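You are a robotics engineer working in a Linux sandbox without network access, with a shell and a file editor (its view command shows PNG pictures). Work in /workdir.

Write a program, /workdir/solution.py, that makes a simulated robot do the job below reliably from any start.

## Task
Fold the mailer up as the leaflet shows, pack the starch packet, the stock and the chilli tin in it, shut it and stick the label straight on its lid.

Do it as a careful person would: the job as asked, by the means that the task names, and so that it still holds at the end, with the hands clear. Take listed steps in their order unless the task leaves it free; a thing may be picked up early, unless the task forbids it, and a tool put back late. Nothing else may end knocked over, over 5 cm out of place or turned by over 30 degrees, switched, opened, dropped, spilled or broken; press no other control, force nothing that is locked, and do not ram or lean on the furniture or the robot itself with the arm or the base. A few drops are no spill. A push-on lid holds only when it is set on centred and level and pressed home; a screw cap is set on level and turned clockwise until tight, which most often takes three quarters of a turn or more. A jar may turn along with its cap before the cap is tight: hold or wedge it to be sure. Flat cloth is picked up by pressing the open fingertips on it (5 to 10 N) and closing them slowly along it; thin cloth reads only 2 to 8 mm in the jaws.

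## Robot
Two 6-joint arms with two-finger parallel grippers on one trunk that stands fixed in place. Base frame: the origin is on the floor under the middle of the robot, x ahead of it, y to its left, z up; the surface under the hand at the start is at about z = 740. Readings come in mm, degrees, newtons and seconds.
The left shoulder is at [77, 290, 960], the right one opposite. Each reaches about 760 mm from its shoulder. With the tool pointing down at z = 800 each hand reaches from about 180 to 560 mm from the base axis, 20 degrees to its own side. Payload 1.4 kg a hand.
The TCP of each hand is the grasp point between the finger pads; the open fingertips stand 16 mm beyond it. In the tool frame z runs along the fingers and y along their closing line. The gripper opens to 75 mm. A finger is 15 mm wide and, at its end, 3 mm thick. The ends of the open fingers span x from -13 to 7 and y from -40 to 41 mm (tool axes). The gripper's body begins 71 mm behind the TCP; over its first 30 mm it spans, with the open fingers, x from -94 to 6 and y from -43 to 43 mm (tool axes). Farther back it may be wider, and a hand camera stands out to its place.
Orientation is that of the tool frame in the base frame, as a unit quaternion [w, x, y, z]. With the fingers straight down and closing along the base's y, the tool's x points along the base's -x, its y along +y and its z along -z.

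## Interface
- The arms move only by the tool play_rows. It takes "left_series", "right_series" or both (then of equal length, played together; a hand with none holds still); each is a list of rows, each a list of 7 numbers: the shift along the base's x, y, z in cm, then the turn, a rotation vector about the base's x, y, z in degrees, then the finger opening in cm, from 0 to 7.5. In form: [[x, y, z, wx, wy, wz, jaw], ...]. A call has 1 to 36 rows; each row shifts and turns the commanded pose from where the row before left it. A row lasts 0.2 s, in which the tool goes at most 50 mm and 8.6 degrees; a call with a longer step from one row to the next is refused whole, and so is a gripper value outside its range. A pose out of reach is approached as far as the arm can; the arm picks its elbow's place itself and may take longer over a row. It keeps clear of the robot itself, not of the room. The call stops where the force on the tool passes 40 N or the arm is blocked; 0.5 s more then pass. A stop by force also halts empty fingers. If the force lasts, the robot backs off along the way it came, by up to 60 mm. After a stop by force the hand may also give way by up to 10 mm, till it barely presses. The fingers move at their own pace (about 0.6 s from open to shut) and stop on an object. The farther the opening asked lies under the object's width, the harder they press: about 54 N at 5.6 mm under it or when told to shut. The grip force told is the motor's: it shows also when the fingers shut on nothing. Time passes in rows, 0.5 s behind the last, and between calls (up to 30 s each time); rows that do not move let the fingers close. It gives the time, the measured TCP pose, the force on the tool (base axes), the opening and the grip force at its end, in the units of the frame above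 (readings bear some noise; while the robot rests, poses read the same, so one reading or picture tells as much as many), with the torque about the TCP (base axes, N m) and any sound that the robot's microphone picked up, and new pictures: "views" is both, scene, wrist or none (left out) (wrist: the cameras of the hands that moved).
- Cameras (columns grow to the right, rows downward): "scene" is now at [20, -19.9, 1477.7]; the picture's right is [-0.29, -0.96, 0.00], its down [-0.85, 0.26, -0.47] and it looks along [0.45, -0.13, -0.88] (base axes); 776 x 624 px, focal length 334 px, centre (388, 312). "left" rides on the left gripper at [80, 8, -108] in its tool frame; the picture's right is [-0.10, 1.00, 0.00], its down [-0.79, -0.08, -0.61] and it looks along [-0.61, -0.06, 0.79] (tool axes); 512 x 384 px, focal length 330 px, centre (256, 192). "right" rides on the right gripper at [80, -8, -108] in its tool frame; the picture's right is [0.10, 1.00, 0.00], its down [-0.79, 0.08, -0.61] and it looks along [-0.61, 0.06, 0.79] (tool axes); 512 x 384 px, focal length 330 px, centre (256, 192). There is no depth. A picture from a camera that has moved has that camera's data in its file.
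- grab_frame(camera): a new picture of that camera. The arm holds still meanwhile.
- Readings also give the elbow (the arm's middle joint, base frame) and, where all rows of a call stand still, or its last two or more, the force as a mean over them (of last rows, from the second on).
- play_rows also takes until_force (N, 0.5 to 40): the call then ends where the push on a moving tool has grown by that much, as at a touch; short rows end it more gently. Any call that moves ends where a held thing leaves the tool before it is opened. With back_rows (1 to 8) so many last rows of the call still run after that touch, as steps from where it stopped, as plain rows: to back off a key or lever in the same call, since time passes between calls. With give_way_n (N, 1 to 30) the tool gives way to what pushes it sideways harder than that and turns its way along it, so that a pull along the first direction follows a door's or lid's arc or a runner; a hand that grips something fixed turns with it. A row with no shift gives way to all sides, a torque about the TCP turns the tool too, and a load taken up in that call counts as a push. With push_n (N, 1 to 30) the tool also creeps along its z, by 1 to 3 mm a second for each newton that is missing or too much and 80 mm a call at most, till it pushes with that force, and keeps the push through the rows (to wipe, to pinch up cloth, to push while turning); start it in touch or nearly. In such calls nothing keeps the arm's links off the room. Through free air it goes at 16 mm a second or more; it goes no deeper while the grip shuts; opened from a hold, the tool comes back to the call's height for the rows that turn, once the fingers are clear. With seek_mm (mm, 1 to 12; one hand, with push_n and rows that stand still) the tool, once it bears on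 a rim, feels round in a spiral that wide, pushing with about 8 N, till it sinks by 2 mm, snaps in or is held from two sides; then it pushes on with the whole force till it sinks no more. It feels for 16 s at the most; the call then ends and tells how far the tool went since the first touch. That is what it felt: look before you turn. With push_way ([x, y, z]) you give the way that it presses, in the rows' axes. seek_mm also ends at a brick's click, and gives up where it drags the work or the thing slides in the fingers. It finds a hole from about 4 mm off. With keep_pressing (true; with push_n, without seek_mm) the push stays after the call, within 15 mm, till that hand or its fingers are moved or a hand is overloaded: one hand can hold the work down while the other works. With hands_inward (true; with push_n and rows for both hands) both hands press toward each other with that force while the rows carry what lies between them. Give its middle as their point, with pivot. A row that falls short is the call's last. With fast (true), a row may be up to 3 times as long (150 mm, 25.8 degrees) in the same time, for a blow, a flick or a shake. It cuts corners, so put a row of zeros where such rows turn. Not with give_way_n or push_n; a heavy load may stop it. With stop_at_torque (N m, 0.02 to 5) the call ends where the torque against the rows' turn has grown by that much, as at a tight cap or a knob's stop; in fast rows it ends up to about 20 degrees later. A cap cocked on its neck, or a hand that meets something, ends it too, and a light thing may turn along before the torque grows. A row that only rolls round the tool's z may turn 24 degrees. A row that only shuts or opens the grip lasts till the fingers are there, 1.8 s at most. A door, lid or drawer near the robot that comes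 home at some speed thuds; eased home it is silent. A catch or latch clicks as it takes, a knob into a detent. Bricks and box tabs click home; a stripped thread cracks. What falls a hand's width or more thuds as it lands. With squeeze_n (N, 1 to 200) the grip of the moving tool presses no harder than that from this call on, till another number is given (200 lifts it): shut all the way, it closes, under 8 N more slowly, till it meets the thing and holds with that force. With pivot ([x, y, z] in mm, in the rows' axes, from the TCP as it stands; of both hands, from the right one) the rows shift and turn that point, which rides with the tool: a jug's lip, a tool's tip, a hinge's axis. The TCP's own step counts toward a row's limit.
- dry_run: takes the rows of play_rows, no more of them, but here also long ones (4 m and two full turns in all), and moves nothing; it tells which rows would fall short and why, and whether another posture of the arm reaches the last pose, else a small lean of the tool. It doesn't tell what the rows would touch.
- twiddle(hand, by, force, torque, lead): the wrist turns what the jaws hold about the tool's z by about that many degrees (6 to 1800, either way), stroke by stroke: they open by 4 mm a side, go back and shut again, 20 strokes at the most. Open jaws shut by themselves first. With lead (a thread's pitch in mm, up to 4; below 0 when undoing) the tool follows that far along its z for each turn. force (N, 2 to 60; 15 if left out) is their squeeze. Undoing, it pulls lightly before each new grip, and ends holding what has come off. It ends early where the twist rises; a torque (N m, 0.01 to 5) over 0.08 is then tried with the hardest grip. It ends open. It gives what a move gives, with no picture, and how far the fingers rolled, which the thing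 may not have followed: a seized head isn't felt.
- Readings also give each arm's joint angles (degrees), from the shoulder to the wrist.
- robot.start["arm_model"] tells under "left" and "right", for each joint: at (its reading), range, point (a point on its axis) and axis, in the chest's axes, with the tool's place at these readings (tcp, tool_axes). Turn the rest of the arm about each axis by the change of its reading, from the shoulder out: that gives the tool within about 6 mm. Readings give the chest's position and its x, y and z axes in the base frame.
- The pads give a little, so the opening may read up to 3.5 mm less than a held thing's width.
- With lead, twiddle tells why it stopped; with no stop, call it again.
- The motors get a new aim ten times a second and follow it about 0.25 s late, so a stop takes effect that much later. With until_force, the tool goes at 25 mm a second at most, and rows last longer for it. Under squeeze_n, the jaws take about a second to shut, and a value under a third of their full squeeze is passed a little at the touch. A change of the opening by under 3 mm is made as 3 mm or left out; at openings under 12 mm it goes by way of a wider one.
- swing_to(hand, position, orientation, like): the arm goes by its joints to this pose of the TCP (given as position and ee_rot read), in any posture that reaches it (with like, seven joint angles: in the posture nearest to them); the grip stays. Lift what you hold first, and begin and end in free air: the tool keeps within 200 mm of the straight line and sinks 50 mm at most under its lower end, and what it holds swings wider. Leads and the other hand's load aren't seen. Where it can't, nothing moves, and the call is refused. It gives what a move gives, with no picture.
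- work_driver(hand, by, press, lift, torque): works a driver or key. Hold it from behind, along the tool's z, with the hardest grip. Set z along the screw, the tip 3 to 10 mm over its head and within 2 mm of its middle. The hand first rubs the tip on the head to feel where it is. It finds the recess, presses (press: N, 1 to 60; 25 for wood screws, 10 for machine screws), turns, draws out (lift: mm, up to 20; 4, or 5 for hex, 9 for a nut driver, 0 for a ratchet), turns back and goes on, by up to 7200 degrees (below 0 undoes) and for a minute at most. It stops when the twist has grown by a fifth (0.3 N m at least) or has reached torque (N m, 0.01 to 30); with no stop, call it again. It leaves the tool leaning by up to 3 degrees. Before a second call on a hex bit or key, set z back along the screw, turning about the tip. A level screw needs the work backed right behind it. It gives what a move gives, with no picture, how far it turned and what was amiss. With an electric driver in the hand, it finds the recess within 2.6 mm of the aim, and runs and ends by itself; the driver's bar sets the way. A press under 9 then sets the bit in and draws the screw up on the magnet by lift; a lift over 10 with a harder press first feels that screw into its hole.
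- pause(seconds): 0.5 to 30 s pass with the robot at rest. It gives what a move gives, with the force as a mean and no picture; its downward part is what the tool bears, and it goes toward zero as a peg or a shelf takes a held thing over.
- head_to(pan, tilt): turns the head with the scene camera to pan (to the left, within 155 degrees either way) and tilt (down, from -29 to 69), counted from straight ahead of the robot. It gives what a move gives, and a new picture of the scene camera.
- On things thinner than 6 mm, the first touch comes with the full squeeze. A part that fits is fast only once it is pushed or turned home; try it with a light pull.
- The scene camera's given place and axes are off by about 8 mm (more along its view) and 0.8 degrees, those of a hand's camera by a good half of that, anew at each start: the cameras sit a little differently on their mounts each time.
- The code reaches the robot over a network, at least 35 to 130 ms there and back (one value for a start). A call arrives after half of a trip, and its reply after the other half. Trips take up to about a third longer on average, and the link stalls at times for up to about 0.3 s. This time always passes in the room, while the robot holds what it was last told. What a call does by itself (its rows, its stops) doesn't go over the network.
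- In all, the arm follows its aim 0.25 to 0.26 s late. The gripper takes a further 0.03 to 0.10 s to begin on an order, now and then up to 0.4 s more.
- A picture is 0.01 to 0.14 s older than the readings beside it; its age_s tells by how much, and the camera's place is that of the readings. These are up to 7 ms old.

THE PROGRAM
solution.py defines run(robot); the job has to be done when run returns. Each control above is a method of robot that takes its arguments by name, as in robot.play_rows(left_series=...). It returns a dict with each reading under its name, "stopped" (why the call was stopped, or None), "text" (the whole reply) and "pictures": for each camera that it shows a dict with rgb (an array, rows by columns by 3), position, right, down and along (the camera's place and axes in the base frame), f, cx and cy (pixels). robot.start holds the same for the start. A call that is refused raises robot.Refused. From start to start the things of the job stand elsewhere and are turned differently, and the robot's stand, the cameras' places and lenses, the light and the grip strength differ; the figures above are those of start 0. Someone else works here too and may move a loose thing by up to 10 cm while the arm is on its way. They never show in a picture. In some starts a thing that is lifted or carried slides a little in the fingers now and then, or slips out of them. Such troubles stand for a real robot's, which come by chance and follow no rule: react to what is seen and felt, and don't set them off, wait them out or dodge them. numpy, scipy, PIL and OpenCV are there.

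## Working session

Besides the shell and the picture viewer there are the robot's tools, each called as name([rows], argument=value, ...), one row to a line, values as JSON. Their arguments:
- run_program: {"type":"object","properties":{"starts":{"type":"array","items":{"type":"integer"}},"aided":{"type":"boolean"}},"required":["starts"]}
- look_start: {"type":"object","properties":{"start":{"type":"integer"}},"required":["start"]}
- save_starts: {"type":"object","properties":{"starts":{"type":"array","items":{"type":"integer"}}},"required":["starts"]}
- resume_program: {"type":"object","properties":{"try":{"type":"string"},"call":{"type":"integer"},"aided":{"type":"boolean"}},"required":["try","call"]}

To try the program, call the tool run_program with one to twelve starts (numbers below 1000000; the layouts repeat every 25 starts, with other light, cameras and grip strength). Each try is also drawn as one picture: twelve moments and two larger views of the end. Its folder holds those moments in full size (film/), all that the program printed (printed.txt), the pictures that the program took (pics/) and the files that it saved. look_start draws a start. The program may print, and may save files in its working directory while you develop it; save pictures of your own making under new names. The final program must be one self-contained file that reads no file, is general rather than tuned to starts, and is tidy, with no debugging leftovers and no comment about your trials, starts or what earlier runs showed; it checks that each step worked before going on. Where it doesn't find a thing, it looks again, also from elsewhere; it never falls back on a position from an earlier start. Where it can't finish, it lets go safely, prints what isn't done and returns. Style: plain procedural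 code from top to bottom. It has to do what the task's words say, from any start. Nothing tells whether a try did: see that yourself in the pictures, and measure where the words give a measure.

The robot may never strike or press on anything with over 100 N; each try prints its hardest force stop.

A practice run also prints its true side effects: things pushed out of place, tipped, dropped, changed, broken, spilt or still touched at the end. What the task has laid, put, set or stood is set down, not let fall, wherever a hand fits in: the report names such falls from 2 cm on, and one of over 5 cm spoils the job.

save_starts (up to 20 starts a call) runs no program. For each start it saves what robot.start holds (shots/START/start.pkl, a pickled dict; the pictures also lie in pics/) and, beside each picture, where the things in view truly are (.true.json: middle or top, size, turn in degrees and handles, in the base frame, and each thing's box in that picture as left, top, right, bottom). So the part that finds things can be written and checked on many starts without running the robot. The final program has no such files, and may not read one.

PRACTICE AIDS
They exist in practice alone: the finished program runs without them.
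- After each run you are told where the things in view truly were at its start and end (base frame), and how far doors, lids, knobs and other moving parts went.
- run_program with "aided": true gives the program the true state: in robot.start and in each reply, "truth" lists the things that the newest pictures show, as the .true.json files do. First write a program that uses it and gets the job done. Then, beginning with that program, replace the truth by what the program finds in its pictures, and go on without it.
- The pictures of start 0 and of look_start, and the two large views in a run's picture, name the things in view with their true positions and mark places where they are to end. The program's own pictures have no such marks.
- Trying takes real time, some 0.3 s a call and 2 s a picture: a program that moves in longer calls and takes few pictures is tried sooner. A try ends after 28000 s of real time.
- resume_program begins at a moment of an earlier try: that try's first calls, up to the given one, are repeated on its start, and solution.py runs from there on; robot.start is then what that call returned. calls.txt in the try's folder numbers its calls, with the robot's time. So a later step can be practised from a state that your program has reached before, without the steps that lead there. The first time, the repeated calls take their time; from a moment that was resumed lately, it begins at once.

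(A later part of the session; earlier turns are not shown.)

```bash
cd /workdir && cat src/p5.py src/p6.py
```

```text
# ---------------------------------------------------------------- grips

def unit(vector):
    return vector / (np.linalg.norm(vector) + 1e-9)


def hold(side, force):
    """Presses the mailer to the table where this hand has it."""
    S['holds'] = {side: pressing(S['aim'][side], force)}
    move({side: [S['holds'][side]]}, 5)


def hold_down(side, u, v, R, jaw, force=20):
    """Holds the card to the table with both fingertips."""
    move({side: rise(side) + [pose(side, [u, v, 130], R, jaw), pose(side, [u, v, 25], R, jaw)]}, free=True)
    move({side: [pose(side, [u, v, 3], R, jaw)]}, 5)
    hold(side, force)


def hold_by_side_panel(side):
    hold_down(side, -25, 182, tool(0, 5), 46)


def keep_up(side, limit=18):
    require(np.linalg.norm(tip_error(side)) < limit, 'a hand is held back')


def holds_card(side):
    return 0.8 < opening(side) < 12


def pinch(side, aim, far=70):
    move({side: [backed(aim, far, 36), backed(aim, 45, 36)]}, free=True)
    move({side: [backed(aim, 0, 36)] + [backed(aim, 0, 0)] * 4}, 12, squeeze_n=200)
    require(holds_card(side), 'the fingers missed the card')


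def let_go(side, jaw=36, far=80):
    aim = S['aim'][side]
    S['holds'].pop(side, None)
    move({side: [backed(aim, 0)] * 2 + [backed(aim, 0, jaw)] * 3 + [backed(aim, far, jaw)]}, 20)


def place_of(x):
    return x[[0, 1, 5]]


def frame_at(place):
    return np.array([*place[:2], TABLE]), spin(2, place[2])


def carry(hands, goal):
    """Takes the mailer, held by these hands, to a place (x, y, yaw) on the table."""
    (origin, axes), start = mailer_frame(), place_of(S['mailer'])

    def aim_at(side, share, height):
        p, R = S['aim'][side][:2]
        there, turned = frame_at(start + share * (goal - start))
        return there + turned @ axes.T @ (p - origin) + height * UP, turned @ axes.T @ R, 0, NO_PUSH

    move({side: [aim_at(side, *stage) for stage in ((0, 3), (0.33, 3), (0.67, 3), (1, 3), (1, 0))] for side in hands}, 10)
    S['mailer'][[0, 1, 5]] = goal


def flap_aim(side, hinge, out, yaw, finger, jaw, a, r, lean, inward=0, along=0):
    """A finger behind a flap at angle a, r from its level crease, pushing toward the crease and along the arc."""
    c, s = cos_sin(a)
    radial, tangent = c * np.array([*out, 0]) + s * UP, c * UP - s * np.array([*out, 0])
    R = tool(yaw, lean, np.degrees(np.arctan2(-out[1], -out[0])))
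    return pose(side, np.array([*hinge, 1.5]) + r * radial, R, jaw, finger, along * tangent - inward * radial)


def fold(side, aim_at, angles, force):
    """Pushes a stiff flap through the angles, and harder where the finger lags."""
    extra = 0
    for first, last in zip(angles, angles[1:]):
        for stroke in (np.linspace(first, last, 4)[1:], [last] * 3):
            move({side: [aim_at(a, force(a) + extra) for a in stroke]}, 8)
            lag = -tip_error(side) @ unit(S['aim'][side][3])
            extra = np.clip(extra + 0.17 * lag, -2.5, 4)
            if lag < 9:
                break


# ---------------------------------------------------------------- front and back walls, ears

def drag(places, point):
    """One stroke of both hands, lightly pressed on the mailer, that takes it through three places."""
    spots = {side: [pose(side, point, tool(0, 15, -60), 50, 1, frame=frame_at(place - [0, 0, places[1, 2]])) for place in places] for side in HANDS}
    move({side: [raised(spots[side][0], 100), raised(spots[side][0], 20)] for side in HANDS}, free=True)
    move({side: [spots[side][0], pressing(spots[side][0], 4)] for side in HANDS}, 6)
    for stage in (1, 2):
        pulls = {side: 3.5 * unit(spots[side][stage][0] - spots[side][stage - 1][0]) for side in HANDS}
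        move({side: [(*spot[:3], pulls[side] - 4 * UP) for spot in spots[side][stage - 1:stage + 1]] for side in HANDS}, 6, rest=1)
    for _ in range(2):
        lags = {side: -tip_error(side) * [1, 1, 0] for side in HANDS}
        if max(map(np.linalg.norm, lags.values())) > 5:
            move({side: [(*spots[side][2][:3], S['aim'][side][3] + 0.15 * lags[side])] for side in HANDS}, 6, rest=2)
    S['mailer'][[0, 1, 5]] = places[2]
    ends = {side: (spots[side][2][0] + tip_error(side), *spots[side][2][1:]) for side in HANDS}
    move({side: [ends[side], raised(ends[side], 110)] for side in HANDS}, 25, free=True, views='both')
    observe(shift=15)


def drag_blank(goal):
    """A stroke toward the goal that keeps the flat blank clear of other things."""
    start = place_of(S['mailer'])
    share = min(1, 28 / (abs(goal[2] - start[2]) + 1e-6))
    middle, end = (roomy_place(*(start + part * (goal - start))[:2], [start[2] + part * (goal[2] - start[2])]) for part in (share / 2, share))
    drag(np.array([start, middle, goal if share == 1 else end]), [0, 105, 3])


def align_blank():
    goal, last = roomy_place(400, 0, np.arange(-12, 13, 3)), np.inf
    for _ in range(8):
        miss = np.linalg.norm((place_of(S['mailer']) - goal) * [1, 1, 3])
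        if miss < 20 or (miss < 70 and miss > last - 10):
            break
        last = miss
        drag_blank(goal)
    require(abs(S['mailer'][5]) < 25, 'the blank does not slide into place')


def back_ear_aim(side, wall, lean):
    c, s = cos_sin(wall)
    return pose(side, [61.5 + 40 * c - 25 * s, 110, 1.5 + 40 * s + 25 * c], tool(0, lean), 0)


def fold_back_ear(side):
    """Lifts a back ear's edge with a finger pad and folds it flat over, so that it springs back to upright."""
    ear, low = ('back ear', side), (15, 19, 11)[S['tries'] % 3]

    def aim(a, r, lean, inward=0, along=0):
        return flap_aim(side, (92, 110), (0, 1), 0, 1, 50, a, r, lean, inward, along)

    if angle(('back ear', -side)) > 70:
        pinch(-side, back_ear_aim(-side, 0, 0))
        hold(-side, 15)
    else:
        hold_down(-side, 70, 70, tool(0, 15), 75)
    move({side: [raised(aim(0, 68, low), 110), raised(aim(0, 68, low), 22)]}, free=True)
    move({side: [aim(0, 68, low, 0, -3)] * 2}, 4)
    move({side: [aim(0, 55, low, 0, -3), aim(0, 55, low, 7, -2)]}, 4)
    move({side: [aim(0, 55, low, 7, 1)] + [aim(a, r, lean, inward, 2) for a, r, lean, inward in
                 ((10, 55, low, 7), (20, 55, low, 7), (30, 55, 20, 6), (40, 54, 30, 5), (50, 52, 45, 3), (55, 42, 50, 1))]}, 4)
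    move({side: [aim(a, 39, 50, 0, 2) for a in (70, 90, 110, 130, 150, 170)]}, 7, rest=1)
    move({side: [aim(a, 39, 50) for a in (170, 140, 110, 80, 60)] + [aim(45, 84, 40)]}, 14)
    let_go(-side, max(36, opening(-side)))
    look({ear: (88, 8)}, {ear: (25, 20)})
    require(angle(ear) > 75, 'a back ear does not fold')


def tilt_back_wall(side, by):
    move({side: [swung(S['aim'][side], [61.5, 0, 1.5], [0, -a, 0], 2) for a in np.linspace(0, by, 7)]}, 8)


def raise_back_wall():
    """Hand over hand by its ears; on the way the hands set the blank straight."""
    pinch(LEFT, back_ear_aim(LEFT, 0, 0))
    tilt_back_wall(LEFT, 48)
    pinch(RIGHT, back_ear_aim(RIGHT, 48, 0))
    carry(HANDS, roomy_place(405, 0, np.arange(-6, 7, 3), rear=295))
    let_go(LEFT)
    tilt_back_wall(RIGHT, 47)
    tilt_back_wall(RIGHT, -47)
    let_go(RIGHT)
    look({'back': (35, 12), 'lid': (-1, 3), ('back ear', LEFT): (90, 4), ('back ear', RIGHT): (90, 4)})
    require(angle('back') > 22, 'the back wall does not stay up')


def raise_front_wall():
    """Tips the blank back to get a finger under the front wall, and folds that over until it springs back to upright."""
    side = LEFT if S['mailer'][1] > -30 else RIGHT

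    def aim(a, along=0, r=50, jaw=60):
        return flap_aim(side, (-61.5, 90), (-1, 0), -90, -1, jaw, a, r, np.interp(a, [45, 100, 140, 170], [43, 50, 50, 35]), 0, along)

    def under(u, z, lean):
        return pose(side, [u, 90, z], tool(-90, lean), 60, -1)

    def outcome(wall, width, ears):
        return {'front': (wall, width), 'back': (angle('back') - 3, 4), ('front ear', LEFT): (ears, 10), ('front ear', RIGHT): (ears, 10)}

    def holder(u, tilt=0, force=0):
        return pose(-side, [61.5, 58, 0] + spin(1, tilt) @ [u - 61.5, 0, 3], tool(0, 5), 44, 0, -force * UP)

    pinch(-side, back_ear_aim(-side, angle('back'), 35))
    tilt_back_wall(-side, -22)
    move({side: [under(-145, 125, 15), under(-140, 65, 28)]}, free=True)
    move({side: [under(-115, 32, 38), aim(42)]}, 12)
    tilt_back_wall(-side, 6)
    let_go(-side)
    move({-side: rise(-side) + [raised(holder(-20, 40), 50), holder(-20, 40)]}, free=True)
    move({-side: [holder(-20, 30), holder(-20, 18, 1)]}, 6)
    shares = np.linspace(0, 1, 11)[1:]
    move({-side: [holder(-20, 18 * (1 - share), 1 + 13 * share) for share in shares], side: [aim(42, 4.5 * share) for share in shares]}, 10)
    hold(-side, 20)
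    fold(side, aim, [42, 52, 66], lambda a: 5.5)
    move({side: [aim(55, 3)] + [aim(46, 1, 50, jaw) for jaw in (60, 45, 30, 15, 0, 0, 0)]}, 16, squeeze_n=200)
    require(holds_card(side), 'the finger missed the front wall')
    move({-side: [holder(-20), raised(holder(-20), 20), raised(holder(23), 20)]}, 12)
    move({-side: [holder(23)]}, 5)
    hold(-side, 23)
    move({side: [aim(46, 1, 50, jaw) for jaw in (15, 30, 45, 60)]})
    fold(side, aim, [46, 65, 85, 105, 125, 140], lambda a: np.interp(a, [46, 65, 140], [3, 6, 8]))
    hold(-side, 10)
    fold(side, aim, [140, 150, 160, 170], lambda a: 8 + (a - 140) * 0.37)
    move({side: [aim(a, (a - 90) * 0.08) for a in (150, 130, 110, 90)] + [aim(70, 0, 58), aim(60, 0, 105)], -side: [holder(23, 0, 20)]}, 10)
    look(outcome(90, 7, -38), outcome(55, 12, -5), outcome(10, 12, 0))
    require(angle('front') > 72, 'the front wall does not stay up')


def fold_front_ear(side):
    """Sweeps a front ear into the jaws and rolls it in against the wall, so that it springs back to point at the lid."""
    ear = 'front ear', side

    def aim(wall, a, e, jaw=0, lean=8, height=42):
        """The outer finger at angle a round the ear's crease, the jaws turned to take an ear at angle e."""
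        R = spin(1, wall - 90)
        return pose(side, [-61.5, 110, 1.5] + R @ spin(2, -a) @ [-1.5 * (jaw > 0), 39, height], R @ spin(2, -e) @ tool(90, lean, -90), jaw, 1)

    if -side not in S['holds']:
        hold_by_side_panel(-side)
    wall, now = angle('front'), angle(ear)
    first = next(e for e in np.arange(now, 90, 2) if min(leeway(side, aim(wall, now - 30, e, 66, -10)), leeway(side, aim(wall, e, e))) > 3)
    above = aim(wall, now - 30, first, 66, -10)
    move({side: rise(side, 150) + [aim(wall, now - 30, max(first, 50), 66, 0, 150), raised(above, 70), raised(above, 45)]}, free=True)
    move({side: [above, aim(wall, (now - 30 + first) / 2, first, 66, -10), aim(87, first, first, 66, 0)]
          + [aim(85, first, first, jaw) for jaw in (50, 35, 20, 8, 0, 0, 0)]}, 11, squeeze_n=200)
    require(holds_card(side), 'the fingers missed a front ear')
    move({side: [aim(83, e, e) for e in np.linspace(first, 168, 12)]}, 10, rest=8)
    move({side: [aim(84, e, e) for e in (140, 120, 100, 86)]}, 12)
    let_go(side, 36, 70)
    look({ear: (85, 8), 'front': (87, 4)}, {ear: (10, 25), 'front': (87, 5)})
    require(angle(ear) > 72, 'a front ear does not stay in')


# ---------------------------------------------------------------- side walls

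def hold_back_wall():
    """The right hand stands the back wall upright by its ear; the left one hands it over."""
    if RIGHT not in S['holds']:
        hold_by_side_panel(RIGHT)
    move({LEFT: rise(LEFT)})
    pinch(LEFT, back_ear_aim(LEFT, angle('back'), 15), 65)
    tilt_back_wall(LEFT, 54 - angle('back'))
    S['holds'].clear()
    move({RIGHT: rise(RIGHT)})
    pinch(RIGHT, back_ear_aim(RIGHT, 54, 6), 65)
    carry(HANDS, roomy_place(420, 0, np.arange(-6, 7, 3), rear=215))
    let_go(LEFT)
    move({LEFT: rise(LEFT, 170) + [park(LEFT)]})
    tilt_back_wall(RIGHT, 43)
    hold(RIGHT, 15)
    look({'back': (90, 4), 'lid': (-1, 2)})
    require(holds_card(RIGHT) and angle('back') > 70, 'the back wall does not come upright')


def lid_frame(lean=None):
    """The mailer's frame, turned about the lid's crease by as much as the lid leans forward from upright."""
    (origin, axes), (c, s) = mailer_frame(), cos_sin(angle('back'))
    R = axes @ spin(1, 90 - angle('back') - angle('lid') if lean is None else -lean)
    return origin + axes @ [61.5 + 73 * c, 0, 1.5 + 73 * s] - R @ [61.5, 0, 74.5], R


def ease_lid():
    """Pushes the lid back a little, so that the inner walls pass its wings."""
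    def aim(u, force=0):
        return pose(LEFT, [u, -5, 238], tool(0, 66, -20), 0, 0, [force, 0, 0], lid_frame(0))

    move({LEFT: [pose(LEFT, [-20, 150, 238], tool(0, 45), 0), aim(20)]}, free=True)
    move({LEFT: [aim(55), aim(80, 2), aim(128, 2), aim(128, 2), aim(70)]}, 10)
    move({LEFT: [aim(20), pose(LEFT, [-20, 150, 238], tool(0, 45), 0)]})
    look({'lid': (-11, 6), 'back': (90, 2)}, shift=8)


def hold_side_wall(side):
    def aim(z, jaw):
        return pose(side, [-10, 109.5, z], tool(0, 22), jaw)

    move({side: rise(side, 170) + [aim(170, 44), aim(110, 44)]}, free=True)
    move({side: [aim(40, 44)] + [aim(40, 0)] * 4}, 15, squeeze_n=200)
    require(6 < opening(side) < 16, 'the fingers missed a side wall')
    hold(side, 12)


def fork(side, v, z, lean, jaw, push=NO_PUSH):
    """Open jaws leaning in from the side, the inner fingertip at (v, z)."""
    return pose(side, [20, v, z], spin(0, -lean) @ tool(0, 36), jaw, -1, push)


def side_wall_aim(side, tilt, outer, inner, lean, jaw, force, r=52, gap=2):
    """The fork behind the inner wall; inner is that wall's angle to the base, and the box is tilted on its far edge."""
    point = np.array([0, 226, 1.5]) + spin(0, outer) @ [0, 73, 0] + spin(0, min(inner, outer + 85)) @ [0, 7, 0] + spin(0, inner) @ [0, r, -gap]
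    _, v, z = spin(0, tilt) @ point
    return fork(side, v - 113, z, lean, jaw, force * spin(0, inner + tilt)[:, 2])


def roll_side_wall(side):
    """The holding hand tilts the box, the other gets under the side panel and rolls it up, over and down inside."""
    held = S['holds'][-side]

    def tilted(tilt):
        return swung(held, [0, -side * 113, 0], [side * tilt, 0, 0], 15)

    def aims(*stages):
        return [side_wall_aim(side, 0, *stage) for stage in stages]

    move({-side: [tilted(tilt) for tilt in (0, 10, 20, 30)]}, 8)
    move({side: [fork(side, 290, 210, 40, 64), fork(side, 285, 150, 60, 64)]}, free=True)
    stages = np.array([(30, 0, 0, 60, 64, 0, 40, 30), (30, 8, 14, 60, 64, 0.5, 36, 2), (15, 30, 46, 58, 64, 1, 33, 2), (0, 55, 73, 55, 64, 1, 30, 2)])
    move({side: [side_wall_aim(side, *stages[0])]}, 15)
    stages = np.concatenate([np.linspace(a, b, 7)[1:] for a, b in zip(stages, stages[1:])])
    move({side: [side_wall_aim(side, *stage) for stage in stages], -side: [tilted(stage[0]) for stage in stages]}, 20, rest=1)
    move({side: aims((72, 92, 55, 64, 1.5, 24), (88, 112, 55, 64, 4, 20))}, 8)
    keep_up(side)
    move({side: aims((90, 135, 50, 64, 6, 18), (90, 160, 36, 62, 6, 18), (90, 180, 14, 60, 5.5, 24))}, 6)
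    keep_up(side)
    move({side: aims((90, 200, 0, 56, 4, 40), (90, 220, 0, 52, 3, 52), (90, 232, 0, 50, 2, 62))}, 4)
    keep_up(side)


def latch_side_wall(side):
    """The palm flattens the wall's top, the jaws bring the tabs over their slots, and as they ease the palm presses them home."""
    def aim(jaw, down, z=13):
        return pose(side, [26, 110 - max(0, jaw - 17) * 0.45, z], tool(0, 40), jaw, 0, [down / 12, 0, -down])

    S['clicks'] = 0
    for down in (23, 24, 25):
        move({side: [aim(50, 0, 22), aim(50, 0)]}, 5)
        move({side: [aim(50, down)] * 3 + [aim(jaw, down - 2) for jaw in (44, 38, 32, 32)]}, 12, contact=PALM)
        move({side: [aim(28, 0, 20)] + [aim(0, 0, 20)] * 5 + [aim(0, down)]}, 15, contact=PALM, squeeze_n=200)
        for squeeze in (10, 6, 3):
            if not S['clicks']:
                move({side: [aim(0, down)] * 3}, contact=PALM, squeeze_n=squeeze)
        move({side: [aim(15, down)] * 4 + [aim(16, 0, 16)]}, 20, contact=PALM)
        if S['clicks']:
            break
    let_go(side, 40, 70)


def fold_side_wall(side):
    if side == LEFT and angle('lid') > -5:
        ease_lid()
    roll_side_wall(side)
    latch_side_wall(side)
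    move({side: rise(side, 170)})
    look({('outer', side): (90, 3), ('top', side): (90, 3), ('inner', side): (90, 3), ('front ear', side): (90, 1), ('outer', -side): (10, 8) if side == LEFT else (90, 2)},
         {('outer', side): (40, 20), ('top', side): (30, 25), ('inner', side): (40, 25)})
    require(S['clicks'] and angle(('outer', side)) > 80, 'a side wall does not lock')
    if side == RIGHT:
        carry([LEFT], roomy_place(368, 0, [0], rear=80, wide=185))
    let_go(-side, 40)
    move({-side: rise(-side, 170)})
    look({'back': (88, 10), 'front': (89, 4)})
    require(angle('back') > 80, 'the back wall falls back')
```

```bash
cd /workdir && cat src/p7.py src/p8.py src/p9.py
```

```text
# ---------------------------------------------------------------- goods

def block(length, width, height):
    return np.array([[u * length / 2, v * width / 2, z] for u in (-1, 1) for v in (-1, 1) for z in (0, height)])


# weights for the logarithms of red, green and blue, whose sum passes 1 on the thing; its corners in each way of lying; its place (v)
RED = (1.25, -1.6, 0.35)
GOODS = {'starch packet': ((-1.6, -0.6, 2.2), [block(100, 52, 20), block(100, 20, 52)], 45),
         'stock': ((-2.8, 4.6, -1.8), [block(85, 50, 20), block(85, 20, 50)], -45),
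         'chilli tin': (RED, [np.array([[27 * c, 27 * s, z] for c, s in zip(*cos_sin(np.arange(0, 360, 15))) for z in (0, 20)])], 0)}


def coloured(view, weights):
    cast = (S['warm'][view['camera']] - 0.42) * (weights[0] - weights[2]) / 2
    return (cv2.log(cv2.GaussianBlur(view['rgb'], (3, 3), 0).astype(np.float32) + 8) @ np.float32(weights) > 1 + cast).astype(np.uint8)


def patches(mask):
    outlines = cv2.findContours(cv2.morphologyEx(mask, cv2.MORPH_CLOSE, np.ones((3, 3), np.uint8)), cv2.RETR_EXTERNAL, cv2.CHAIN_APPROX_SIMPLE)[0]
    return [outline[:, 0] for outline in outlines if cv2.contourArea(outline) > 60]


def flattened(view, picture, frame, length, width):
    """What a picture shows on a rectangle of a plane, in 1 mm cells; rows run along the frame's x."""
    cells = np.moveaxis(np.mgrid[:length, :width, :1][..., 0], 0, -1) - [(length - 1) / 2, (width - 1) / 2, 0]
    return cv2.remap(picture, project(view, frame[0] + cells @ frame[1].T).astype(np.float32), None, cv2.INTER_LINEAR)


def footprint(view, pixels, z):
    """Middle, heading of the longer side, length and width of the rectangle round these pixels, taken to lie at height z."""
    rays = np.c_[(pixels - view['centre']) / view['f'], np.ones(len(pixels))] @ view['axes'].T
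    points = view['position'] + rays * (z - view['position'][2]) / np.minimum(rays[:, 2:], -0.01)
    middle, size, heading = cv2.minAreaRect(points[:, :2].astype(np.float32))
    return np.array([*middle, z]), (heading + 90 * (size[0] > size[1])) % 180 - 90, max(size), min(size)


def fit_outline(view, pixels, corners, frame, spread):
    """Moves a convex thing until its outline is that of the pixels. Returns the misfit in pixels, and its frame."""
    ways = np.array(cos_sin(np.arange(0, 360, 15)))
    reach = (pixels @ ways).max(0) + 0.5

    def moved(x):
        return frame[0] + frame[1] @ (x * spread)[:3], frame[1] @ turn((x * spread)[3:])

    def misses(x):
        origin, axes = moved(x)
        return np.append((project(view, origin + corners @ axes.T) @ ways).max(0) - reach, 2 * x)

    fit = least_squares(misses, np.zeros(6), loss='soft_l1', max_nfev=25)
    return np.abs(fit.fun[:-6]).mean(), moved(fit.x)


def find_goods(name):
    """Frame and corners of a thing that lies on the tray or the table, or None."""
    colour, shapes, _ = GOODS[name]
    found = []
    for view in fresh_views():
        for pixels in patches(coloured(view, colour)):
            middle, heading, _, _ = footprint(view, pixels, TABLE + 18)
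            if 180 < middle[0] < 720 and -350 < middle[1] < 680:
                for corners in shapes:
                    misfit, frame = fit_outline(view, pixels, corners, (middle - 14 * UP, spin(2, heading)), [60, 60, 1.5, 0.3, 0.3, 30 if view['camera'] else 0.3])
                    found.append((misfit / 5.5 + 0.3 * (corners is not shapes[0]), frame, corners))
    misfit, *thing = min(found, key=lambda entry: entry[0], default=[np.inf])
    return thing if misfit < 1 else None


def is_packed(name):
    """Whether the newest pictures show the thing's colour inside the mailer."""
    origin, axes = mailer_frame()
    return any(flattened(view, coloured(view, GOODS[name][0]), (origin + 23 * UP, axes), 116, 204).sum() > 350 for view in fresh_views())


def seek(side, find):
    """Looks for a thing with the hand out of the head's way, and then from other places."""
    for x, y, yaw in ((230, 500, 0), (330, 380, 60), (450, 480, -70), (300, 300, 0)):
        move({side: rise(side, 200) + [pose(side, [x, y, 240], tool(yaw), 72, frame=frame_at([0, 0, 0]))]}, free=True, views='both')
        thing = find()
        if thing:
            return thing
    raise Trouble('the thing is not to be seen')


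def close_in(side, find, lookout):
    """Finds a thing and looks again from its lookout, until it lies where it was last seen."""
    thing = seek(side, find)
    for _ in range(5):
        aim = lookout(thing)
        move({side: rise(side, 110) + [raised(aim, 40), aim]}, free=True, views='wrist')
        thing = find()
        if not thing:
            thing = seek(side, find)
        elif np.linalg.norm(lookout(thing)[0] - aim[0]) < 25 and np.linalg.norm(turn_of(lookout(thing)[1] @ aim[1].T)) < 20:
            return thing
    raise Trouble('the thing does not keep its place')


def goods_grip(thing):
    """Of the grips across a thing, the nearest that keeps the arm off its limits and the camera off the robot's stand."""
    def ease(aim):
        room = min(min(leeway(LEFT, stage), (stage[0] + stage[1] @ [80, 0, -108])[0] - 205) for stage in (aim, backed(aim, 75)))
        return min(room, 12) - np.linalg.norm(turn_of(aim[1] @ S['aim'][LEFT][1].T)) / 100

    (origin, axes), corners = thing
    turns = (axes, spin(2, 180) @ axes) if len(corners) == 8 else [spin(2, heading) for heading in range(-90, 91, 30)]
    return max((([*origin[:2], TABLE + 8] - R @ tool(0, 26) @ TIP, R @ tool(0, 26), 72, NO_PUSH) for R in turns), key=ease)


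def pack(name):
    """The left hand sets a thing down in the mailer; a packet is then slid toward its wall, to leave room for the tin."""
    colour, _, v = GOODS[name]

    def aim(u, v, z, jaw=0):
        return pose(LEFT, [u, v, z], tool(0, 26), jaw)

    def check_grip():
        require(abs(opening(LEFT) - width) < 7, f'the {name} is not in the fingers')

    if is_packed(name):
        return
    move({LEFT: rise(LEFT) + [aim(-35, 290, 150, 72)]})
    thing = close_in(LEFT, lambda: find_goods(name), lambda thing: backed(goods_grip(thing), 75))
    grip, corners, width = goods_grip(thing), thing[1], np.ptp(thing[1][:, 1])
    move({LEFT: [backed(grip, 40), backed(grip, 20)]}, 15)
    move({LEFT: [grip]}, 7, rest=1)
    keep_up(LEFT, 10)
    move({LEFT: [backed(grip, 0, 0)] * 6}, squeeze_n=25)
    check_grip()
    move({LEFT: [raised(S['aim'][LEFT], 30)]}, 10)
    check_grip()
    move({LEFT: [raised(S['aim'][LEFT], 20), aim(-35, 290, 75), aim(-35, 240, 103), aim(-30, v, 103)]}, 25, free=True, views='both')
    check_grip()
    observe()
    view, (p, R) = fresh_views()[1], measured(LEFT)
    expected = p + R @ TIP - 4 * UP, mailer_frame()[1]
    fits = [fit_outline(view, pixels, corners, expected, [15, 2, 8, 3, 15, 3]) for pixels in patches(coloured(view, colour))]
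    misfit, (centre, _) = min(fits, key=lambda fit: fit[0], default=(np.inf, expected))
    ahead, _, above = expected[1].T @ (centre - expected[0]) * (misfit < 8)
    u, z = np.clip(-ahead, -14, 10), np.clip(6 - above, 4, 16)
    move({LEFT: [aim(u, v, 103), aim(u, v, z + 24)]}, 14)
    move({LEFT: [aim(u, v, z), pressing(aim(u, v, z), 2)]}, 5, rest=1)
    require(tip_error(LEFT)[2] < 30, f'the {name} does not go down into the mailer')
    lies_flat = tip_error(LEFT)[2] < 8
    move({LEFT: [aim(u, v, z, width + 8)] * 4 + [aim(u, v, 65, width + 8)]}, 14)
    if v and lies_flat:
        move({LEFT: [aim(0, 0, 65, 4), aim(0, 0, 12, 4)]}, 16)
        move({LEFT: [aim(0, np.sign(v) * 40, 12, 4)] * 2 + [aim(0, np.sign(v) * 25, 14, 4)]}, 7)
    move({LEFT: rise(LEFT, 115) + [aim(-40, v / 2, 135, 60), aim(-40, 215, 160, 60)]}, 25)
    look()
    require(is_packed(name), f'the {name} is not in the mailer')


# ---------------------------------------------------------------- lid

def wing_aim(side, a, jaw, force=0, gap=3, r=42):
    """Jaws from the side; the front finger is outside a wing at angle a, the other one behind the lid."""
    c, s = cos_sin(a)
    return pose(side, [61.5 - r * s + gap * c, 102 + r * c + gap * s, 138], tool(90, 60, -90), jaw, 1, [-force * c, -force * s, 0], lid_frame())


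def squeeze_wing(side):
    """Sweeps a wing in and squeezes it flat against the lid, so that it springs back to a little past square."""
    now = min(angle(('wing', side)), 95)
    start = wing_aim(side, now, 60, 0, 24)
    move({side: rise(side, 170) + [pose(side, [-20, 300, 170], tool(30, 30, -90), 60), backed(start, 120), backed(start, 65)]}, free=True)
    move({side: [start]}, 14)
    stages = [(20, 60, 1), (45, 60, 1.5), (70, 60, 2), (90, 60, 2.5), (110, 56, 3), (130, 46, 3)]
    move({side: [wing_aim(side, now, 60, 0, 10)] + [wing_aim(side, *stage) for stage in stages if stage[0] > now]}, 7)
    keep_up(side)
    shut = pose(side, [58.5, 64, 138], tool(90, 60, -90), 0, frame=lid_frame())
    move({side: [wing_aim(side, 150, 34, 2), wing_aim(side, 165, 22, 1)] + [shut] * 5}, 7, squeeze_n=200)
    require(3.5 < opening(side) < 12, 'the fingers missed a wing')
    S['mailer'][slot(('wing', side))] = 172


def hold_lid():
    """The left hand takes the lid by its folded wing, while the right one holds the mailer."""
    if LEFT in S['holds']:
        return
    if RIGHT not in S['holds']:
        hold_side_wall(RIGHT)
    carry([RIGHT], roomy_place(368, 0, [0], rear=65, wide=116))
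    hold(RIGHT, 12)
    look()
    squeeze_wing(LEFT)
    let_go(RIGHT, 40, 70)
    S['holds'] = {LEFT: S['aim'][LEFT]}
    move({RIGHT: rise(RIGHT)})
    look({'lid': (angle('lid'), 4)})


def fold_right_wing():
    def aim(u, v, z, jaw):
        return pose(RIGHT, [u, v, z], tool(90, 60, -90), jaw, -1, frame=lid_frame())

    hold_lid()
    squeeze_wing(RIGHT)
    S['reply'] = S['robot'].pause(seconds=8)
    move({RIGHT: [aim(65, 64, 138, jaw) for jaw in (14, 28, 42, 56, 70, 70)] + [aim(70, 110, 163, 72), aim(70, 210, 188, 72)]}, 14)
    move({RIGHT: [pose(RIGHT, [-20, 280, 190], tool(30, 30, -90), 60)]})
    look({('wing', RIGHT): (95, 8)}, {('wing', RIGHT): (40, 25)})
    require(angle(('wing', RIGHT)) > 82, 'the right wing does not stay in')


def bend_tuck():
    """Pinches the tuck flap and rolls it forward, which breaks its stiff crease."""
    def aim(a, jaw=0):
        c, s = cos_sin(a)
        return pose(RIGHT, [61.5 - 28 * s, 55, 194.5 + 28 * c], spin(1, -a) @ tool(-90, 45, -90), jaw, frame=lid_frame())

    hold_lid()
    now = angle('tuck')
    move({RIGHT: [pose(RIGHT, [20, 260, 220], tool(20, 45, -90), 50), pose(RIGHT, [50, 220, 260], tool(-45, 45, -90), 50), backed(aim(now, 50), 100)]}, free=True)
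    move({RIGHT: [aim(now, 50)] + [aim(now)] * 4}, 14, squeeze_n=200)
    require(holds_card(RIGHT), 'the fingers missed the tuck flap')
    move({RIGHT: [aim(a) for a in np.linspace(now, 86, 7)]}, 8)
    move({RIGHT: [aim(a) for a in (75, 60, 48)]}, 12)
    let_go(RIGHT, 44, 80)
    move({RIGHT: [backed(S['aim'][RIGHT], 30)]}, free=True, views='both')
    observe({'tuck': (42, 10)}, {'tuck': (5, 10)})
    require(angle('tuck') > 28, 'the tuck flap does not bend')


def tuck_aim(gape, a, r, forward, jaw, push=NO_PUSH):
    """The lower finger on the tuck flap, which is bent by a; the lid stands open by gape."""
    (lid_c, lid_s), (c, s) = cos_sin(gape), cos_sin(a + 90 - gape)
    point = [61.5 - 120 * lid_c - r * s + 2 * c, 40, 74.5 + 120 * lid_s + r * c + 2 * s]
    return pose(RIGHT, point, spin(1, -forward) @ tool(-90, 30, -90), jaw, -1, push)


def corner_aim(gape, a, r, forward, down):
    """Jaws round the lid's front edge: one finger holds the tuck flap in, the other lies on the lid."""
    c, s = cos_sin(forward + 90 + gape - a)
    return tuck_aim(gape, a, r, forward, r * s + r * c * np.tan(np.radians(90 - gape - forward)) + 3, -down * UP)


def lid_aim(gape, forward, jaw, force=0, gap=1.5):
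    """The upper finger on the lid, near its front edge."""
    c, s = cos_sin(gape)
    return pose(RIGHT, [61.5 - 92 * c + gap * s, 40, 74.5 + 92 * s + gap * c], spin(1, -forward) @ tool(-90, 30, -90), jaw, 1, [-force * s, 0, -force * c])


def shut_lid():
    """The left hand leans the lid forward, the right one bends the tuck flap under it and takes both down into the mailer."""
    def pusher(a, back=0):
        c, s = cos_sin(a + 45)
        aim = tuck_aim(45, a, 44, np.interp(a, [50, 130], [10, 30]), np.interp(a, [90, 110, 130], [70, 60, 44]), np.interp(a, [45, 90], [0, 5]) * np.array([-c, 0, -s]))
        return (aim[0] + back * mailer_frame()[1] @ [c, 0, s], *aim[1:])

    hold_lid()
    held, now = S['aim'][LEFT], min(angle('tuck'), 70)
    move({LEFT: [swung(held, [61.5, 0, 74.5], [0, -a, 0], 6) for a in np.linspace(0, 135 - angle('back') - angle('lid'), 6)],
          RIGHT: [pose(RIGHT, [0, 200, 280], tool(-80, 35, -90), 70)]}, 9, views='both')
    observe({'lid': (45, 5)}, shift=10)
    move({RIGHT: [raised(backed(pusher(now, 65), 0), 0), backed(pusher(now, 35), 0)]}, free=True)
    move({RIGHT: [pusher(a) for a in np.arange(now, 116, 8)]}, 7, views='both')
    observe({'lid': (45, 5), 'tuck': (100, 12)}, shift=12)
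    move({RIGHT: [corner_aim(45, 120, 42, 25, 1), corner_aim(45, 128, 42, 22, 2)]}, 5, rest=2, views='both')
    observe({'lid': (45, 5), 'tuck': (120, 10)}, shift=8)
    require(angle('tuck') > 108, 'the tuck flap does not come under the lid')
    held = S['aim'][LEFT]
    S['holds'].clear()
    move({LEFT: [backed(held, far, jaw) for far, jaw in ((0, 10), (5, 24), (20, 36), (45, 44), (100, 44))]}, 10, views='both')
    observe({'lid': (45, 5), 'tuck': (120, 8), ('wing', LEFT): (104, 8)}, shift=8)
    move({RIGHT: [corner_aim(*stage) for stage in ((38, 128, 40, 27, 2), (30, 125, 38, 33, 2.5), (24, 120, 36, 36, 3), (20, 115, 33, 38, 3))]}, 5)
    move({RIGHT: [lid_aim(20, 25, 50, 2), lid_aim(19, 10, 64, 2), lid_aim(18, 0, 72, 2)]}, 6, views='both')
    observe({'lid': (70, 6), 'tuck': (102, 4), ('wing', LEFT): (95, 6)}, {'lid': (62, 10), 'tuck': (65, 12), ('wing', LEFT): (95, 6)}, shift=8)
    require(angle('tuck') > 90, 'the tuck flap misses the mailer')
    move({RIGHT: [lid_aim(8, -5, 72, 3), lid_aim(0, -8, 72, 5)] + [lid_aim(0, -8, 72, 12)] * 3 + [lid_aim(0, -8, 72)]}, 4)
    move({RIGHT: [lid_aim(0, -8, 72, 0, 60)]}, 15)
    look({'lid': (90, 3), 'tuck': (90, 2), ('wing', LEFT): (90, 2), ('wing', RIGHT): (90, 2)}, {'lid': (65, 15), 'tuck': (90, 20)})
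    require(angle('lid') > 84, 'the lid does not stay shut')


# ---------------------------------------------------------------- label

LABEL = block(95, 66, 0)
LID_TOP = 76.0


def white(view):
    """Where the picture is bright and neither card nor wood."""
    foreign, blue = foreign_mask(view['rgb'], S['warm'][view['camera']]), view['rgb'][..., 2]
    brightest = cv2.dilate(cv2.blur(blue, (3, 3)), np.ones((21, 21), np.uint8))
    return foreign * (blue > np.maximum(0.75 * np.median(blue[foreign == 0]), 0.64 * brightest)).astype(np.uint8)


def find_label(middle=(400, -400, TABLE + 75), extent=(440, 520)):
    """Middle and heading of a white rectangle of the label's size on a level area, or None."""
    for view in fresh_views()[::-1]:
        sheet = flattened(view, 255 * white(view), (middle, np.eye(3)), *extent) > 127
        sheet = cv2.morphologyEx(sheet.astype(np.uint8), cv2.MORPH_CLOSE, np.ones((5, 5), np.uint8))
        sheet = cv2.morphologyEx(cv2.fillPoly(sheet, patches(sheet), 1), cv2.MORPH_OPEN, cv2.getStructuringElement(cv2.MORPH_ELLIPSE, (15, 15)))
        for cells in patches(sheet):
            points = middle + np.c_[cells[:, ::-1] - np.subtract(extent, 1) / 2, np.zeros(len(cells))]
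            centre, heading, length, width = footprint(view, project(view, points), middle[2])
            if abs(length - 94) < 9 and abs(width - 65) < 7 and cv2.contourArea(cells) > 0.8 * length * width:
                scale = np.clip((95 + 66) / (length + width + 2), 0.97, 1.03) if view['camera'] else 1
                return view['position'] + scale * (centre - view['position']), heading
    return None


def turn_mailer():
    """Turns the shut mailer to the left, where the right wrist can lay the label along it."""
    goal = roomy_place(400, -5, [22], rear=65, wide=116)
    for _ in range(5):
        start = place_of(S['mailer'])
        if (np.abs(start - goal) < [18, 25, 5]).all():
            return
        drag(np.array([start, (start + goal) / 2, goal]), [0, 92, LID_TOP + 1])
    raise Trouble('the mailer does not slide into place')


def take_label():
    """Pinches the end that stands out of the feeder, and peels the label off."""
    def aim(label, along, up, lean, jaw):
        R = spin(2, label[1]) @ tool(-90, lean)
        return label[0] + spin(2, label[1]) @ [along, 0, up] - R @ TIP, R, jaw, NO_PUSH

    label = close_in(RIGHT, find_label, lambda label: aim(label, -60, 55, 25, 72))
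    lean = next((lean for lean in range(55, 25, -5) if leeway(RIGHT, aim(label, -55, 10, lean, 0)) > 4), 25)
    move({RIGHT: [aim(label, -72, 28, lean, 34)]}, 15, free=True)
    move({RIGHT: [aim(label, -37, 3, lean, 34)]}, 8, rest=1)
    keep_up(RIGHT, 9)
    move({RIGHT: [aim(label, -37, 3, lean, jaw) for jaw in (24, 14, 0, 0, 0, 0)]}, squeeze_n=200)
    move({RIGHT: [aim(label, -41, 20, lean, 0), aim(label, -45, 50, lean, 0), aim(label, -45, 110, lean, 0)]}, 7)


def held_label():
    """Frame of the label in the right hand, as the left hand's camera sees it, or None."""
    view, (p, R) = fresh_views()[1], measured(RIGHT)
    axes = R @ np.array([[0, 0, 1], [1, 0, 0], [0, 1, 0]]).T @ spin(1, 4)
    expected = p + R @ TIP + 38 * axes[:, 0], axes
    fits = [fit_outline(view, pixels, LABEL, expected, [6, 6, 4, 2, 6, 12]) for pixels in patches(white(view))]
    misfit, frame = min(fits, key=lambda fit: fit[0], default=(np.inf, None))
    return frame if misfit < 4 else None


def stick_label():
    """The right hand lays the label's far end on the lid and lowers the rest; the left one holds it, then presses it down all over."""
    def hover(lean):
        return pose(RIGHT, [-19, 15, 160], tool(90, lean), 0)

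    def layer(slope):
        c, s = cos_sin(slope)
        return origin + axes @ [49 - length * c, -15 + offset, LID_TOP - 3 + length * s] - R @ TIP, R, 0, NO_PUSH

    def presser(u, z, R, jaw, force=0):
        return pose(LEFT, [u, -15, LID_TOP + z], R, jaw, 0, -force * UP)

    lean = next((lean for lean in (60, 55, 50) if leeway(RIGHT, pose(RIGHT, [-50, 15, 84], tool(90, lean), 0)) > 6), 45)
    move({RIGHT: [pose(RIGHT, [-20, 220, 190], tool(90, 45), 0), hover(lean)], LEFT: [pose(LEFT, [35, 75, 200], tool(-90, 3, -90), 74)]}, 25, free=True, views='both')
    observe()
    label = held_label()
    require(label, 'the label is not in the fingers')
    (origin, axes), (p, R) = mailer_frame(), measured(RIGHT)
    skew = spin(2, -np.degrees(np.arctan2(*(axes.T @ label[1][:, 0])[1::-1])))
    span = axes.T @ skew @ (label[0] + 47.5 * label[1][:, 0] - p - R @ TIP)
    R, length, offset, slope = skew @ R, np.clip(np.hypot(span[0], span[2]), 78, 91), -span[1], np.degrees(np.arctan2(-span[2], span[0]))
    move({RIGHT: [raised(layer(slope), 14)]}, 12, free=True)
    move({RIGHT: [layer(a) for a in (slope, slope, 26, 16, 10, 6)]}, 5, rest=1)
    sideways = tool(-90, 25, -90)
    move({LEFT: [presser(28, 55, sideways, 24), presser(28, 20, sideways, 24)]}, 20, free=True)
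    move({LEFT: [presser(28, 0, sideways, 24), presser(28, 0, sideways, 24, 7)]}, 5, rest=1)
    laid = layer(6)
    move({RIGHT: [(laid[0] + jaw / 2 * R[:, 1] * np.sign(R[2, 1]) - back * axes[:, 0], R, jaw, NO_PUSH)
                  for jaw, back in ((6, 0), (14, 0), (16, 0), (16, 0), (16, 12), (16, 40))]}, 4)
    move({RIGHT: rise(RIGHT, 160) + [park(RIGHT)], LEFT: [presser(28, 0, sideways, 24, 7)]})
    move({LEFT: [presser(28, 0, sideways, 24), presser(28, 25, sideways, 24), presser(20, 25, tool(0, 5), 48)]}, 15, free=True)
    for u in (8, -15, -38, 40):
        move({LEFT: [presser(u, z, tool(0, 5), 48, force) for z, force in ((16, 0), (0, 0), (0, 8), (0, 8), (0, 0), (16, 0))]}, 8)
    look()
    label = find_label(mailer_frame()[0] + LID_TOP * UP, (170, 260))
    require(label and abs(label[1] - S['mailer'][5]) < 7, 'the label does not lie straight on the lid')


# ---------------------------------------------------------------- the job

STEPS = [('find the blank', survey),
         ('lay the blank straight', align_blank),
         ('fold the left back ear', lambda: fold_back_ear(LEFT)),
         ('fold the right back ear', lambda: fold_back_ear(RIGHT)),
         ('raise the back wall', raise_back_wall),
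         ('raise the front wall', raise_front_wall),
         ('fold the first front ear', lambda: fold_front_ear(next(iter(S['holds'])))),
         ('fold the second front ear', lambda: fold_front_ear(next(iter(S['holds'])))),
         ('stand the back wall upright', hold_back_wall),
         ('fold the left side wall', lambda: fold_side_wall(LEFT)),
         ('hold the left side wall', lambda: hold_side_wall(LEFT)),
         ('fold the right side wall', lambda: fold_side_wall(RIGHT)),
         ('pack the starch packet', lambda: pack('starch packet')),
         ('pack the stock', lambda: pack('stock')),
         ('pack the chilli tin', lambda: pack('chilli tin')),
         ('fold the wings', fold_right_wing),
         ('bend the tuck flap', bend_tuck),
         ('shut the lid', shut_lid),
         ('turn the mailer', turn_mailer),
         ('take the label', take_label),
         ('stick the label on', stick_label)]


def attempt(name, step):
    for S['tries'] in range(6):
        try:
            return step()
        except Trouble as t:
            if S['tries'] == 5 or 'back ear does not' not in str(t):
                raise


def begin(robot):
    S.update(robot=robot, reply=robot.start, command={}, aim={}, lead={}, warm={}, holds={}, clicks=0, errors=np.zeros((3, 12)),
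             mailer=np.zeros(VIEWS), random=np.random.default_rng(0))
    for side in HANDS:
        rebase(side, opening(side))


def run(robot):
    begin(robot)
    for name, step in STEPS:
        attempt(name, step)
```

```bash
cd /workdir && cat src/dev.py src/build.py src/o.sh src/m.py src/v.py; tail -5 solution.py; nproc; ls runs | tail -15
```

```text
# ======== dev harness
import os, sys, pickle, copy, glob, builtins, traceback, time
cv2.setNumThreads(1)
np.set_printoptions(precision=1, suppress=True, linewidth=220)
H=dict(n=0,log=[],truth={},seen=[],gauge=None,last={})
TN={'front':'front wall','back':'back wall','lid':'lid','tuck':'tuck flap','outer':'outer wall','top':'wall top','inner':'inner wall','wing':'lid wing'}
def tname(k): return 'mailer '+(TN[k] if isinstance(k,str) else NAME[k[1]]+' '+TN.get(k[0],k[0])) if k!='base' else None
def short(k): return {'front':'FW','back':'BW','lid':'LID','tuck':'TK'}[k] if isinstance(k,str) else NAME[k[1]][0].upper()+{'front ear':'FE','back ear':'BE','outer':'O','top':'T','inner':'I','wing':'W'}[k[0]]
def dbg(*a):
    with open('dbg.txt','a') as f: builtins.print(*a,file=f)
def snap(): return {k:(v if k=='room' else copy.deepcopy(v)) for k,v in S.items() if k not in('robot','reply')}
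def to_gauge(p,yaw):
    t,e=H['gauge']; d=spin(2,e[2]-t[2])@[p[0]-t[0],p[1]-t[1],0]; return np.array([e[0]+d[0],e[1]+d[1],yaw+e[2]-t[2]])
def true_place():
    m=H['truth']['mailer']; return to_gauge(m['centre'],m['yaw']+90)
def true_angles(): return {k:H['truth'][tname(k)]['now'] for k in M['keys'][1:] if tname(k) in H['truth']}
def status():
    s=''
    if not S['mailer'][0]: return s
    o,A=frame_at(true_place()) if H['gauge'] is not None else mailer_frame()
    for side in HANDS:
        p,R=measured(side); n=NAME[side]; t=A.T@(p+R@TIP-o); e=A.T@tip_error(side)
        q=f"{n[0].upper()}{t.round().astype(int)}e{e.round().astype(int)}F{np.round(S['reply'][n+'_wrist_force']).astype(int)}w{opening(side):.{int(opening(side)<9)}f} "
        if side not in H['last'] or np.abs(np.r_[t,opening(side)]-H['last'][side]).max()>2.5 or n+'_series' in H['args']: s+=q; H['last'][side]=np.r_[t,opening(side)]
    if H['gauge'] is not None:
        m=H['truth']['mailer']; s+=f"M{(true_place()-place_of(S['mailer'])).round().astype(int)}"+(f"t{m['tilt']} " if m['tilt'] else ' ')
        for k,v in true_angles().items():
            if abs(v-H['last'].get(k,0))>(0.4 if k[0] in('top','inner','outer') and v>50 else 2.5): s+=f"{short(k)}={v:.0f} "; H['last'][k]=v
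        for n in ('starch packet','stock','chilli tin','label'):
            if n in H['seen']:
                t=H['truth'][n]; g=to_gauge(t['centre'],t['yaw']+90); c=np.r_[A.T@(np.r_[g[:2],t['centre'][2]]-o),g[2]-true_place()[2],t['tilt']]
                w=np.r_[t['centre'],t['yaw'],t['tilt']]
                if np.abs(w-H['last'].setdefault(n,w)).max()>2: s+=f"{n[:3]}{c.round().astype(int)} "; H['last'][n]=w
    return ' '.join(s.replace('[ ','[').split()).replace('[ ','[')
class Wrap:
    def __init__(s,r): s.r=r; s.start=r.start; s.Refused=r.Refused
    def __getattr__(s,n):
        f=getattr(s.r,n)
        def g(**k):
            fr=[x for x in traceback.extract_stack()[:-1] if x.name not in('move','<lambda>','run','g','attempt')]; where='/'.join(x.name for x in fr[-2:] if x.filename==fr[-1].filename)+f':{fr[-1].lineno}'
            if n=='play_rows' and k.get('views')=='none' and any(w in where for w in CFG.get('pics',())): k['views']=CFG.get('pic_kind','wrist')
            r=f(**k); H['n']+=1; H['args']=k
            for t in r.get('truth',[]): H['truth'][t['name']]=t
            H['seen']=[t['name'] for t in r.get('truth',[])]
            H['log'].append({'n':H['n'],'r':dict(r),'call':n,'where':where,'aim':copy.deepcopy(S['aim'])}); S['reply']=r
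            dbg(f"#{H['n']} {where} {status()}")
            if r.get('stopped'): dbg("   STOPPED",r['stopped'])
            for key in r:
                if key not in('stopped','text','time','truth','pictures') and not key.startswith(('left_','right_','chest','head','stop')) and 'joints allow' not in key: dbg("   >>",key,r[key])
            return r
        return g
marks=[]
def mark(name): marks.append(dict(step=name,time=S['reply']['time'],S=snap(),H=copy.deepcopy({k:H[k] for k in('n','truth','gauge')})))
real_move=move
def move(*a,**k):
    if not marks or marks[-1]['time']!=S['reply']['time']: mark(marks[-1]['step'] if marks else '')
    return real_move(*a,**k)
real_observe=observe
def observe(*a,**k):
    before=snap(); t0=time.process_time(); q=real_observe(*a,**k); e=H['log'][-1]; e['observe']=dict(S=before,a=a,k=k,x=S['mailer'].copy())
    qq=supported_share([edge_view(v) for v in fresh_views()],np.r_[S['mailer'],np.zeros(6*len(fresh_views()))])
    if H['gauge'] is None: dbg(f'   see q={qq:.2f}',place_of(S['mailer'])); return q
    d=place_of(S['mailer'])-true_place(); T=true_angles(); bad={k:angle(k)-v for k,v in T.items() if abs(angle(k)-v)>5 and tname(k) in H['seen']}
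    e['observe'].update(place=true_place(),angles={k:v for k,v in T.items() if tname(k) in H['seen']},tilt=H['truth']['mailer']['tilt'])
    wrong=(np.abs(d)>[6,6,2.5]).any() or any(abs(v)>12 for v in bad.values())
    dbg(f"   {'VISION BAD' if wrong else 'see'} q={qq:.2f} at {place_of(S['mailer']).round()} err{d} "+' '.join(f'{short(k)}{v:+.0f}' for k,v in bad.items())+f' {time.process_time()-t0:.1f}s')
    if wrong and CFG.get('override',True):
        S['mailer'][[0,1,5]]=true_place()
        for k in bad: S['mailer'][slot(k)]=T[k]
    return q
def run(robot):
    w=Wrap(robot); begin(w); first=0
    for t in robot.start.get('truth',[]): H['truth'][t['name']]=t
    if robot.start['time']>0:
        start=os.getcwd().split('_start')[-1]; found=None
        for f in sorted(glob.glob(f'/workdir/runs/*_start{start}/marks.pkl'),reverse=True):
            found=found or next((m for m in pickle.load(open(f,'rb'))[::-1] if abs(m['time']-robot.start['time'])<.06),None)
        S.update(found['S']); H.update(found['H']); first=([n for n,*_ in STEPS]+['end']).index(CFG.get('first',found['step'])); w.start=robot.start
        for k,v in found['S'].items(): S[k]=v
    result='DONE'
    try:
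        if 'pre' in CFG: name='pre'; dbg('=== pre'); exec(CFG['pre'],globals())
        for name,step in STEPS[first:]:
            mark(name)
            if name==CFG.get('until'): break
            dbg(f"=== {name}: call {H['n']} t={S['reply']['time']}"); attempt(name,step) if 'attempt' in globals() else step()
            if name=='find the blank' and 'mailer' in H['truth']:
                m=H['truth']['mailer']; H['gauge']=np.array([*m['centre'][:2],m['yaw']+90]),place_of(S['mailer']); dbg('   gauge',H['gauge'][1]-H['gauge'][0],S['errors'][1],S['errors'][2])
    except Exception as e:
        result=f'FAILED {name}: {e!r}'; dbg(traceback.format_exc() if not isinstance(e,Trouble) else '')
        try: w.play_rows(left_series=[[0]*6+[S['aim'][1][2]/10]],right_series=[[0]*6+[S['aim'][-1][2]/10]],views='both')
        except Exception: pass
    finally:
        dbg('RESULT',result); print(result)
        pickle.dump({'log':H['log'],'gauge':H['gauge'],'S':snap()},open('log.pkl','wb')); pickle.dump(marks,open('marks.pkl','wb'))
import sys,glob
s=''.join(open(f).read() for f in sorted(glob.glob('/workdir/src/p[0-9]*.py')))
args=['pre='+repr(open('/tmp/pre.py').read()) if a=='pre' else a for a in sys.argv[1:]]
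if args!=['final']: s+=open('/workdir/src/dev.py').read()+'CFG=dict('+','.join(args)+')\n'
open('/workdir/solution.py','w').write(s); compile(s,'solution.py','exec'); print(len(s.splitlines()),'lines')
#!/bin/bash
# o.sh RUN [start] [from-step pattern] : summary or detail
cd /workdir/runs; r=${1:-$(ls | tail -1 | cut -c1-3)}
if [ -z "$2" ]; then for d in ${r}_*; do echo "## $d $(grep RESULT $d/dbg.txt | cut -c1-170)"; grep -E "${G:-STOPPED|BAD|>>|Error}" $d/dbg.txt | grep -v 'heard' | cut -c1-${W:-150} | head -${N:-6}; done
else sed -n "/=== .*${3}/,\$p" ${r}_start$2/dbg.txt | cut -c1-${W:-200} | head -${N:-70}; fi
"""m.py RUN_START calls cams [cols] [scale]: montage of logged pictures"""
import sys; sys.path.insert(0,'/workdir/src')
from off import *
ims=[]; a=sys.argv; sc=float(a[5]) if len(a)>5 else .6
for run in a[1].split(','):
  L=load(run)['log'] if isinstance(load(run),dict) else load(run)
  sel=[l for l in L if l['r'].get('pictures')]
  if a[2][0]=='-': sel=sel[int(a[2]):]
  elif ':' in a[2]: lo,hi=map(int,a[2].split(':')); sel=[l for l in sel if lo<=l['n']<=hi]
  else: sel=[l for l in sel if str(l['n']) in a[2].split(',')]
  for l in sel:
    for k,p in l['r']['pictures'].items():
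        if k[0] not in a[3]: continue
        im=p['rgb']
        if k=='scene':
            v=dict(position=np.array(p['position']),axes=np.array([p['right'],p['down'],p['along']]).T,f=p['f'],centre=np.array([p['cx'],p['cy']])); c=project(v,np.array([420.,0,790])).astype(int); w=int(p['f']*.55); h=w*3//4
            im=im[max(0,c[1]-h):c[1]+h,max(0,c[0]-w):c[0]+w]
        else: im=im[::-1,::-1]
        im=cv2.resize(im,(int(512*sc),int(384*sc)),interpolation=cv2.INTER_AREA if k!='scene' else cv2.INTER_CUBIC); im=(255*(im/255.)**.8).astype(np.uint8)
        cv2.putText(im,f"{run.split('start')[-1]} #{l['n']}{k[0]}",(2,12),0,.45,(255,255,0),1); ims.append(im)
write(grid(ims,int(a[4]) if len(a)>4 else 5))
"""v.py RUN_START:call ... : re-run logged observations; overlay the truth (T) and the result (R)"""
import sys; sys.path.insert(0,'/workdir/src')
from off import *
import copy
def cases(specs):
    for spec in specs:
        run,_,calls=spec.partition(':')
        for d in sorted(glob.glob(f'/workdir/runs/{run}*')):
            for l in pickle.load(open(d+'/log.pkl','rb'))['log']:
                if 'observe' in l and 'place' in l['observe'] and (not calls or str(l['n']) in calls.split(',') or calls in l['where']): yield d.split('/')[-1],l
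def restore(l):
    S.update(copy.deepcopy(l['observe']['S'])); S['reply']=l['r']
if __name__=='__main__':
    ims=[]
    for name,l in cases(sys.argv[1:]):
        o=l['observe']; restore(l); views=[edge_view(v) for v in fresh_views()]
        t=S['mailer'].copy(); t[[0,1,5]]=o['place']
        for k,v in o['angles'].items(): t[slot(k)]=v
        xs=[fit_mailer(views,S['mailer'],o['k'].get('shift',6),e) for e in o['a'] or [{}]]+[fit_mailer(views,t,2,{})]
        for x in xs: print(name,l['n'],'agr %.0f q %.2f'%(agreement(views,x),supported_share(views,x)),x[[0,1,5]]-o['place'],{str(k):round(x[slot(k)]-v) for k,v in o['angles'].items() if abs(x[slot(k)]-v)>6})
        ims+=overlay(views,max(xs[:-1],key=lambda x:agreement(views,x)),1.5,'R')+overlay(views,xs[-1],1.5,'T')
    write(grid(ims,4))
        except Exception: pass
    finally:
        dbg('RESULT',result); print(result)
        pickle.dump({'log':H['log'],'gauge':H['gauge'],'S':snap()},open('log.pkl','wb')); pickle.dump(marks,open('marks.pkl','wb'))
CFG=dict(first='pack the starch packet',pics=('pack','stick_label','take_label'))
2
064_start7
065_start7
066_start7
067_start0
067_start12
067_start14
067_start17
067_start21
067_start3
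067_start5
067_start9
068_start21
069_start21
070_start21
071_start21
```

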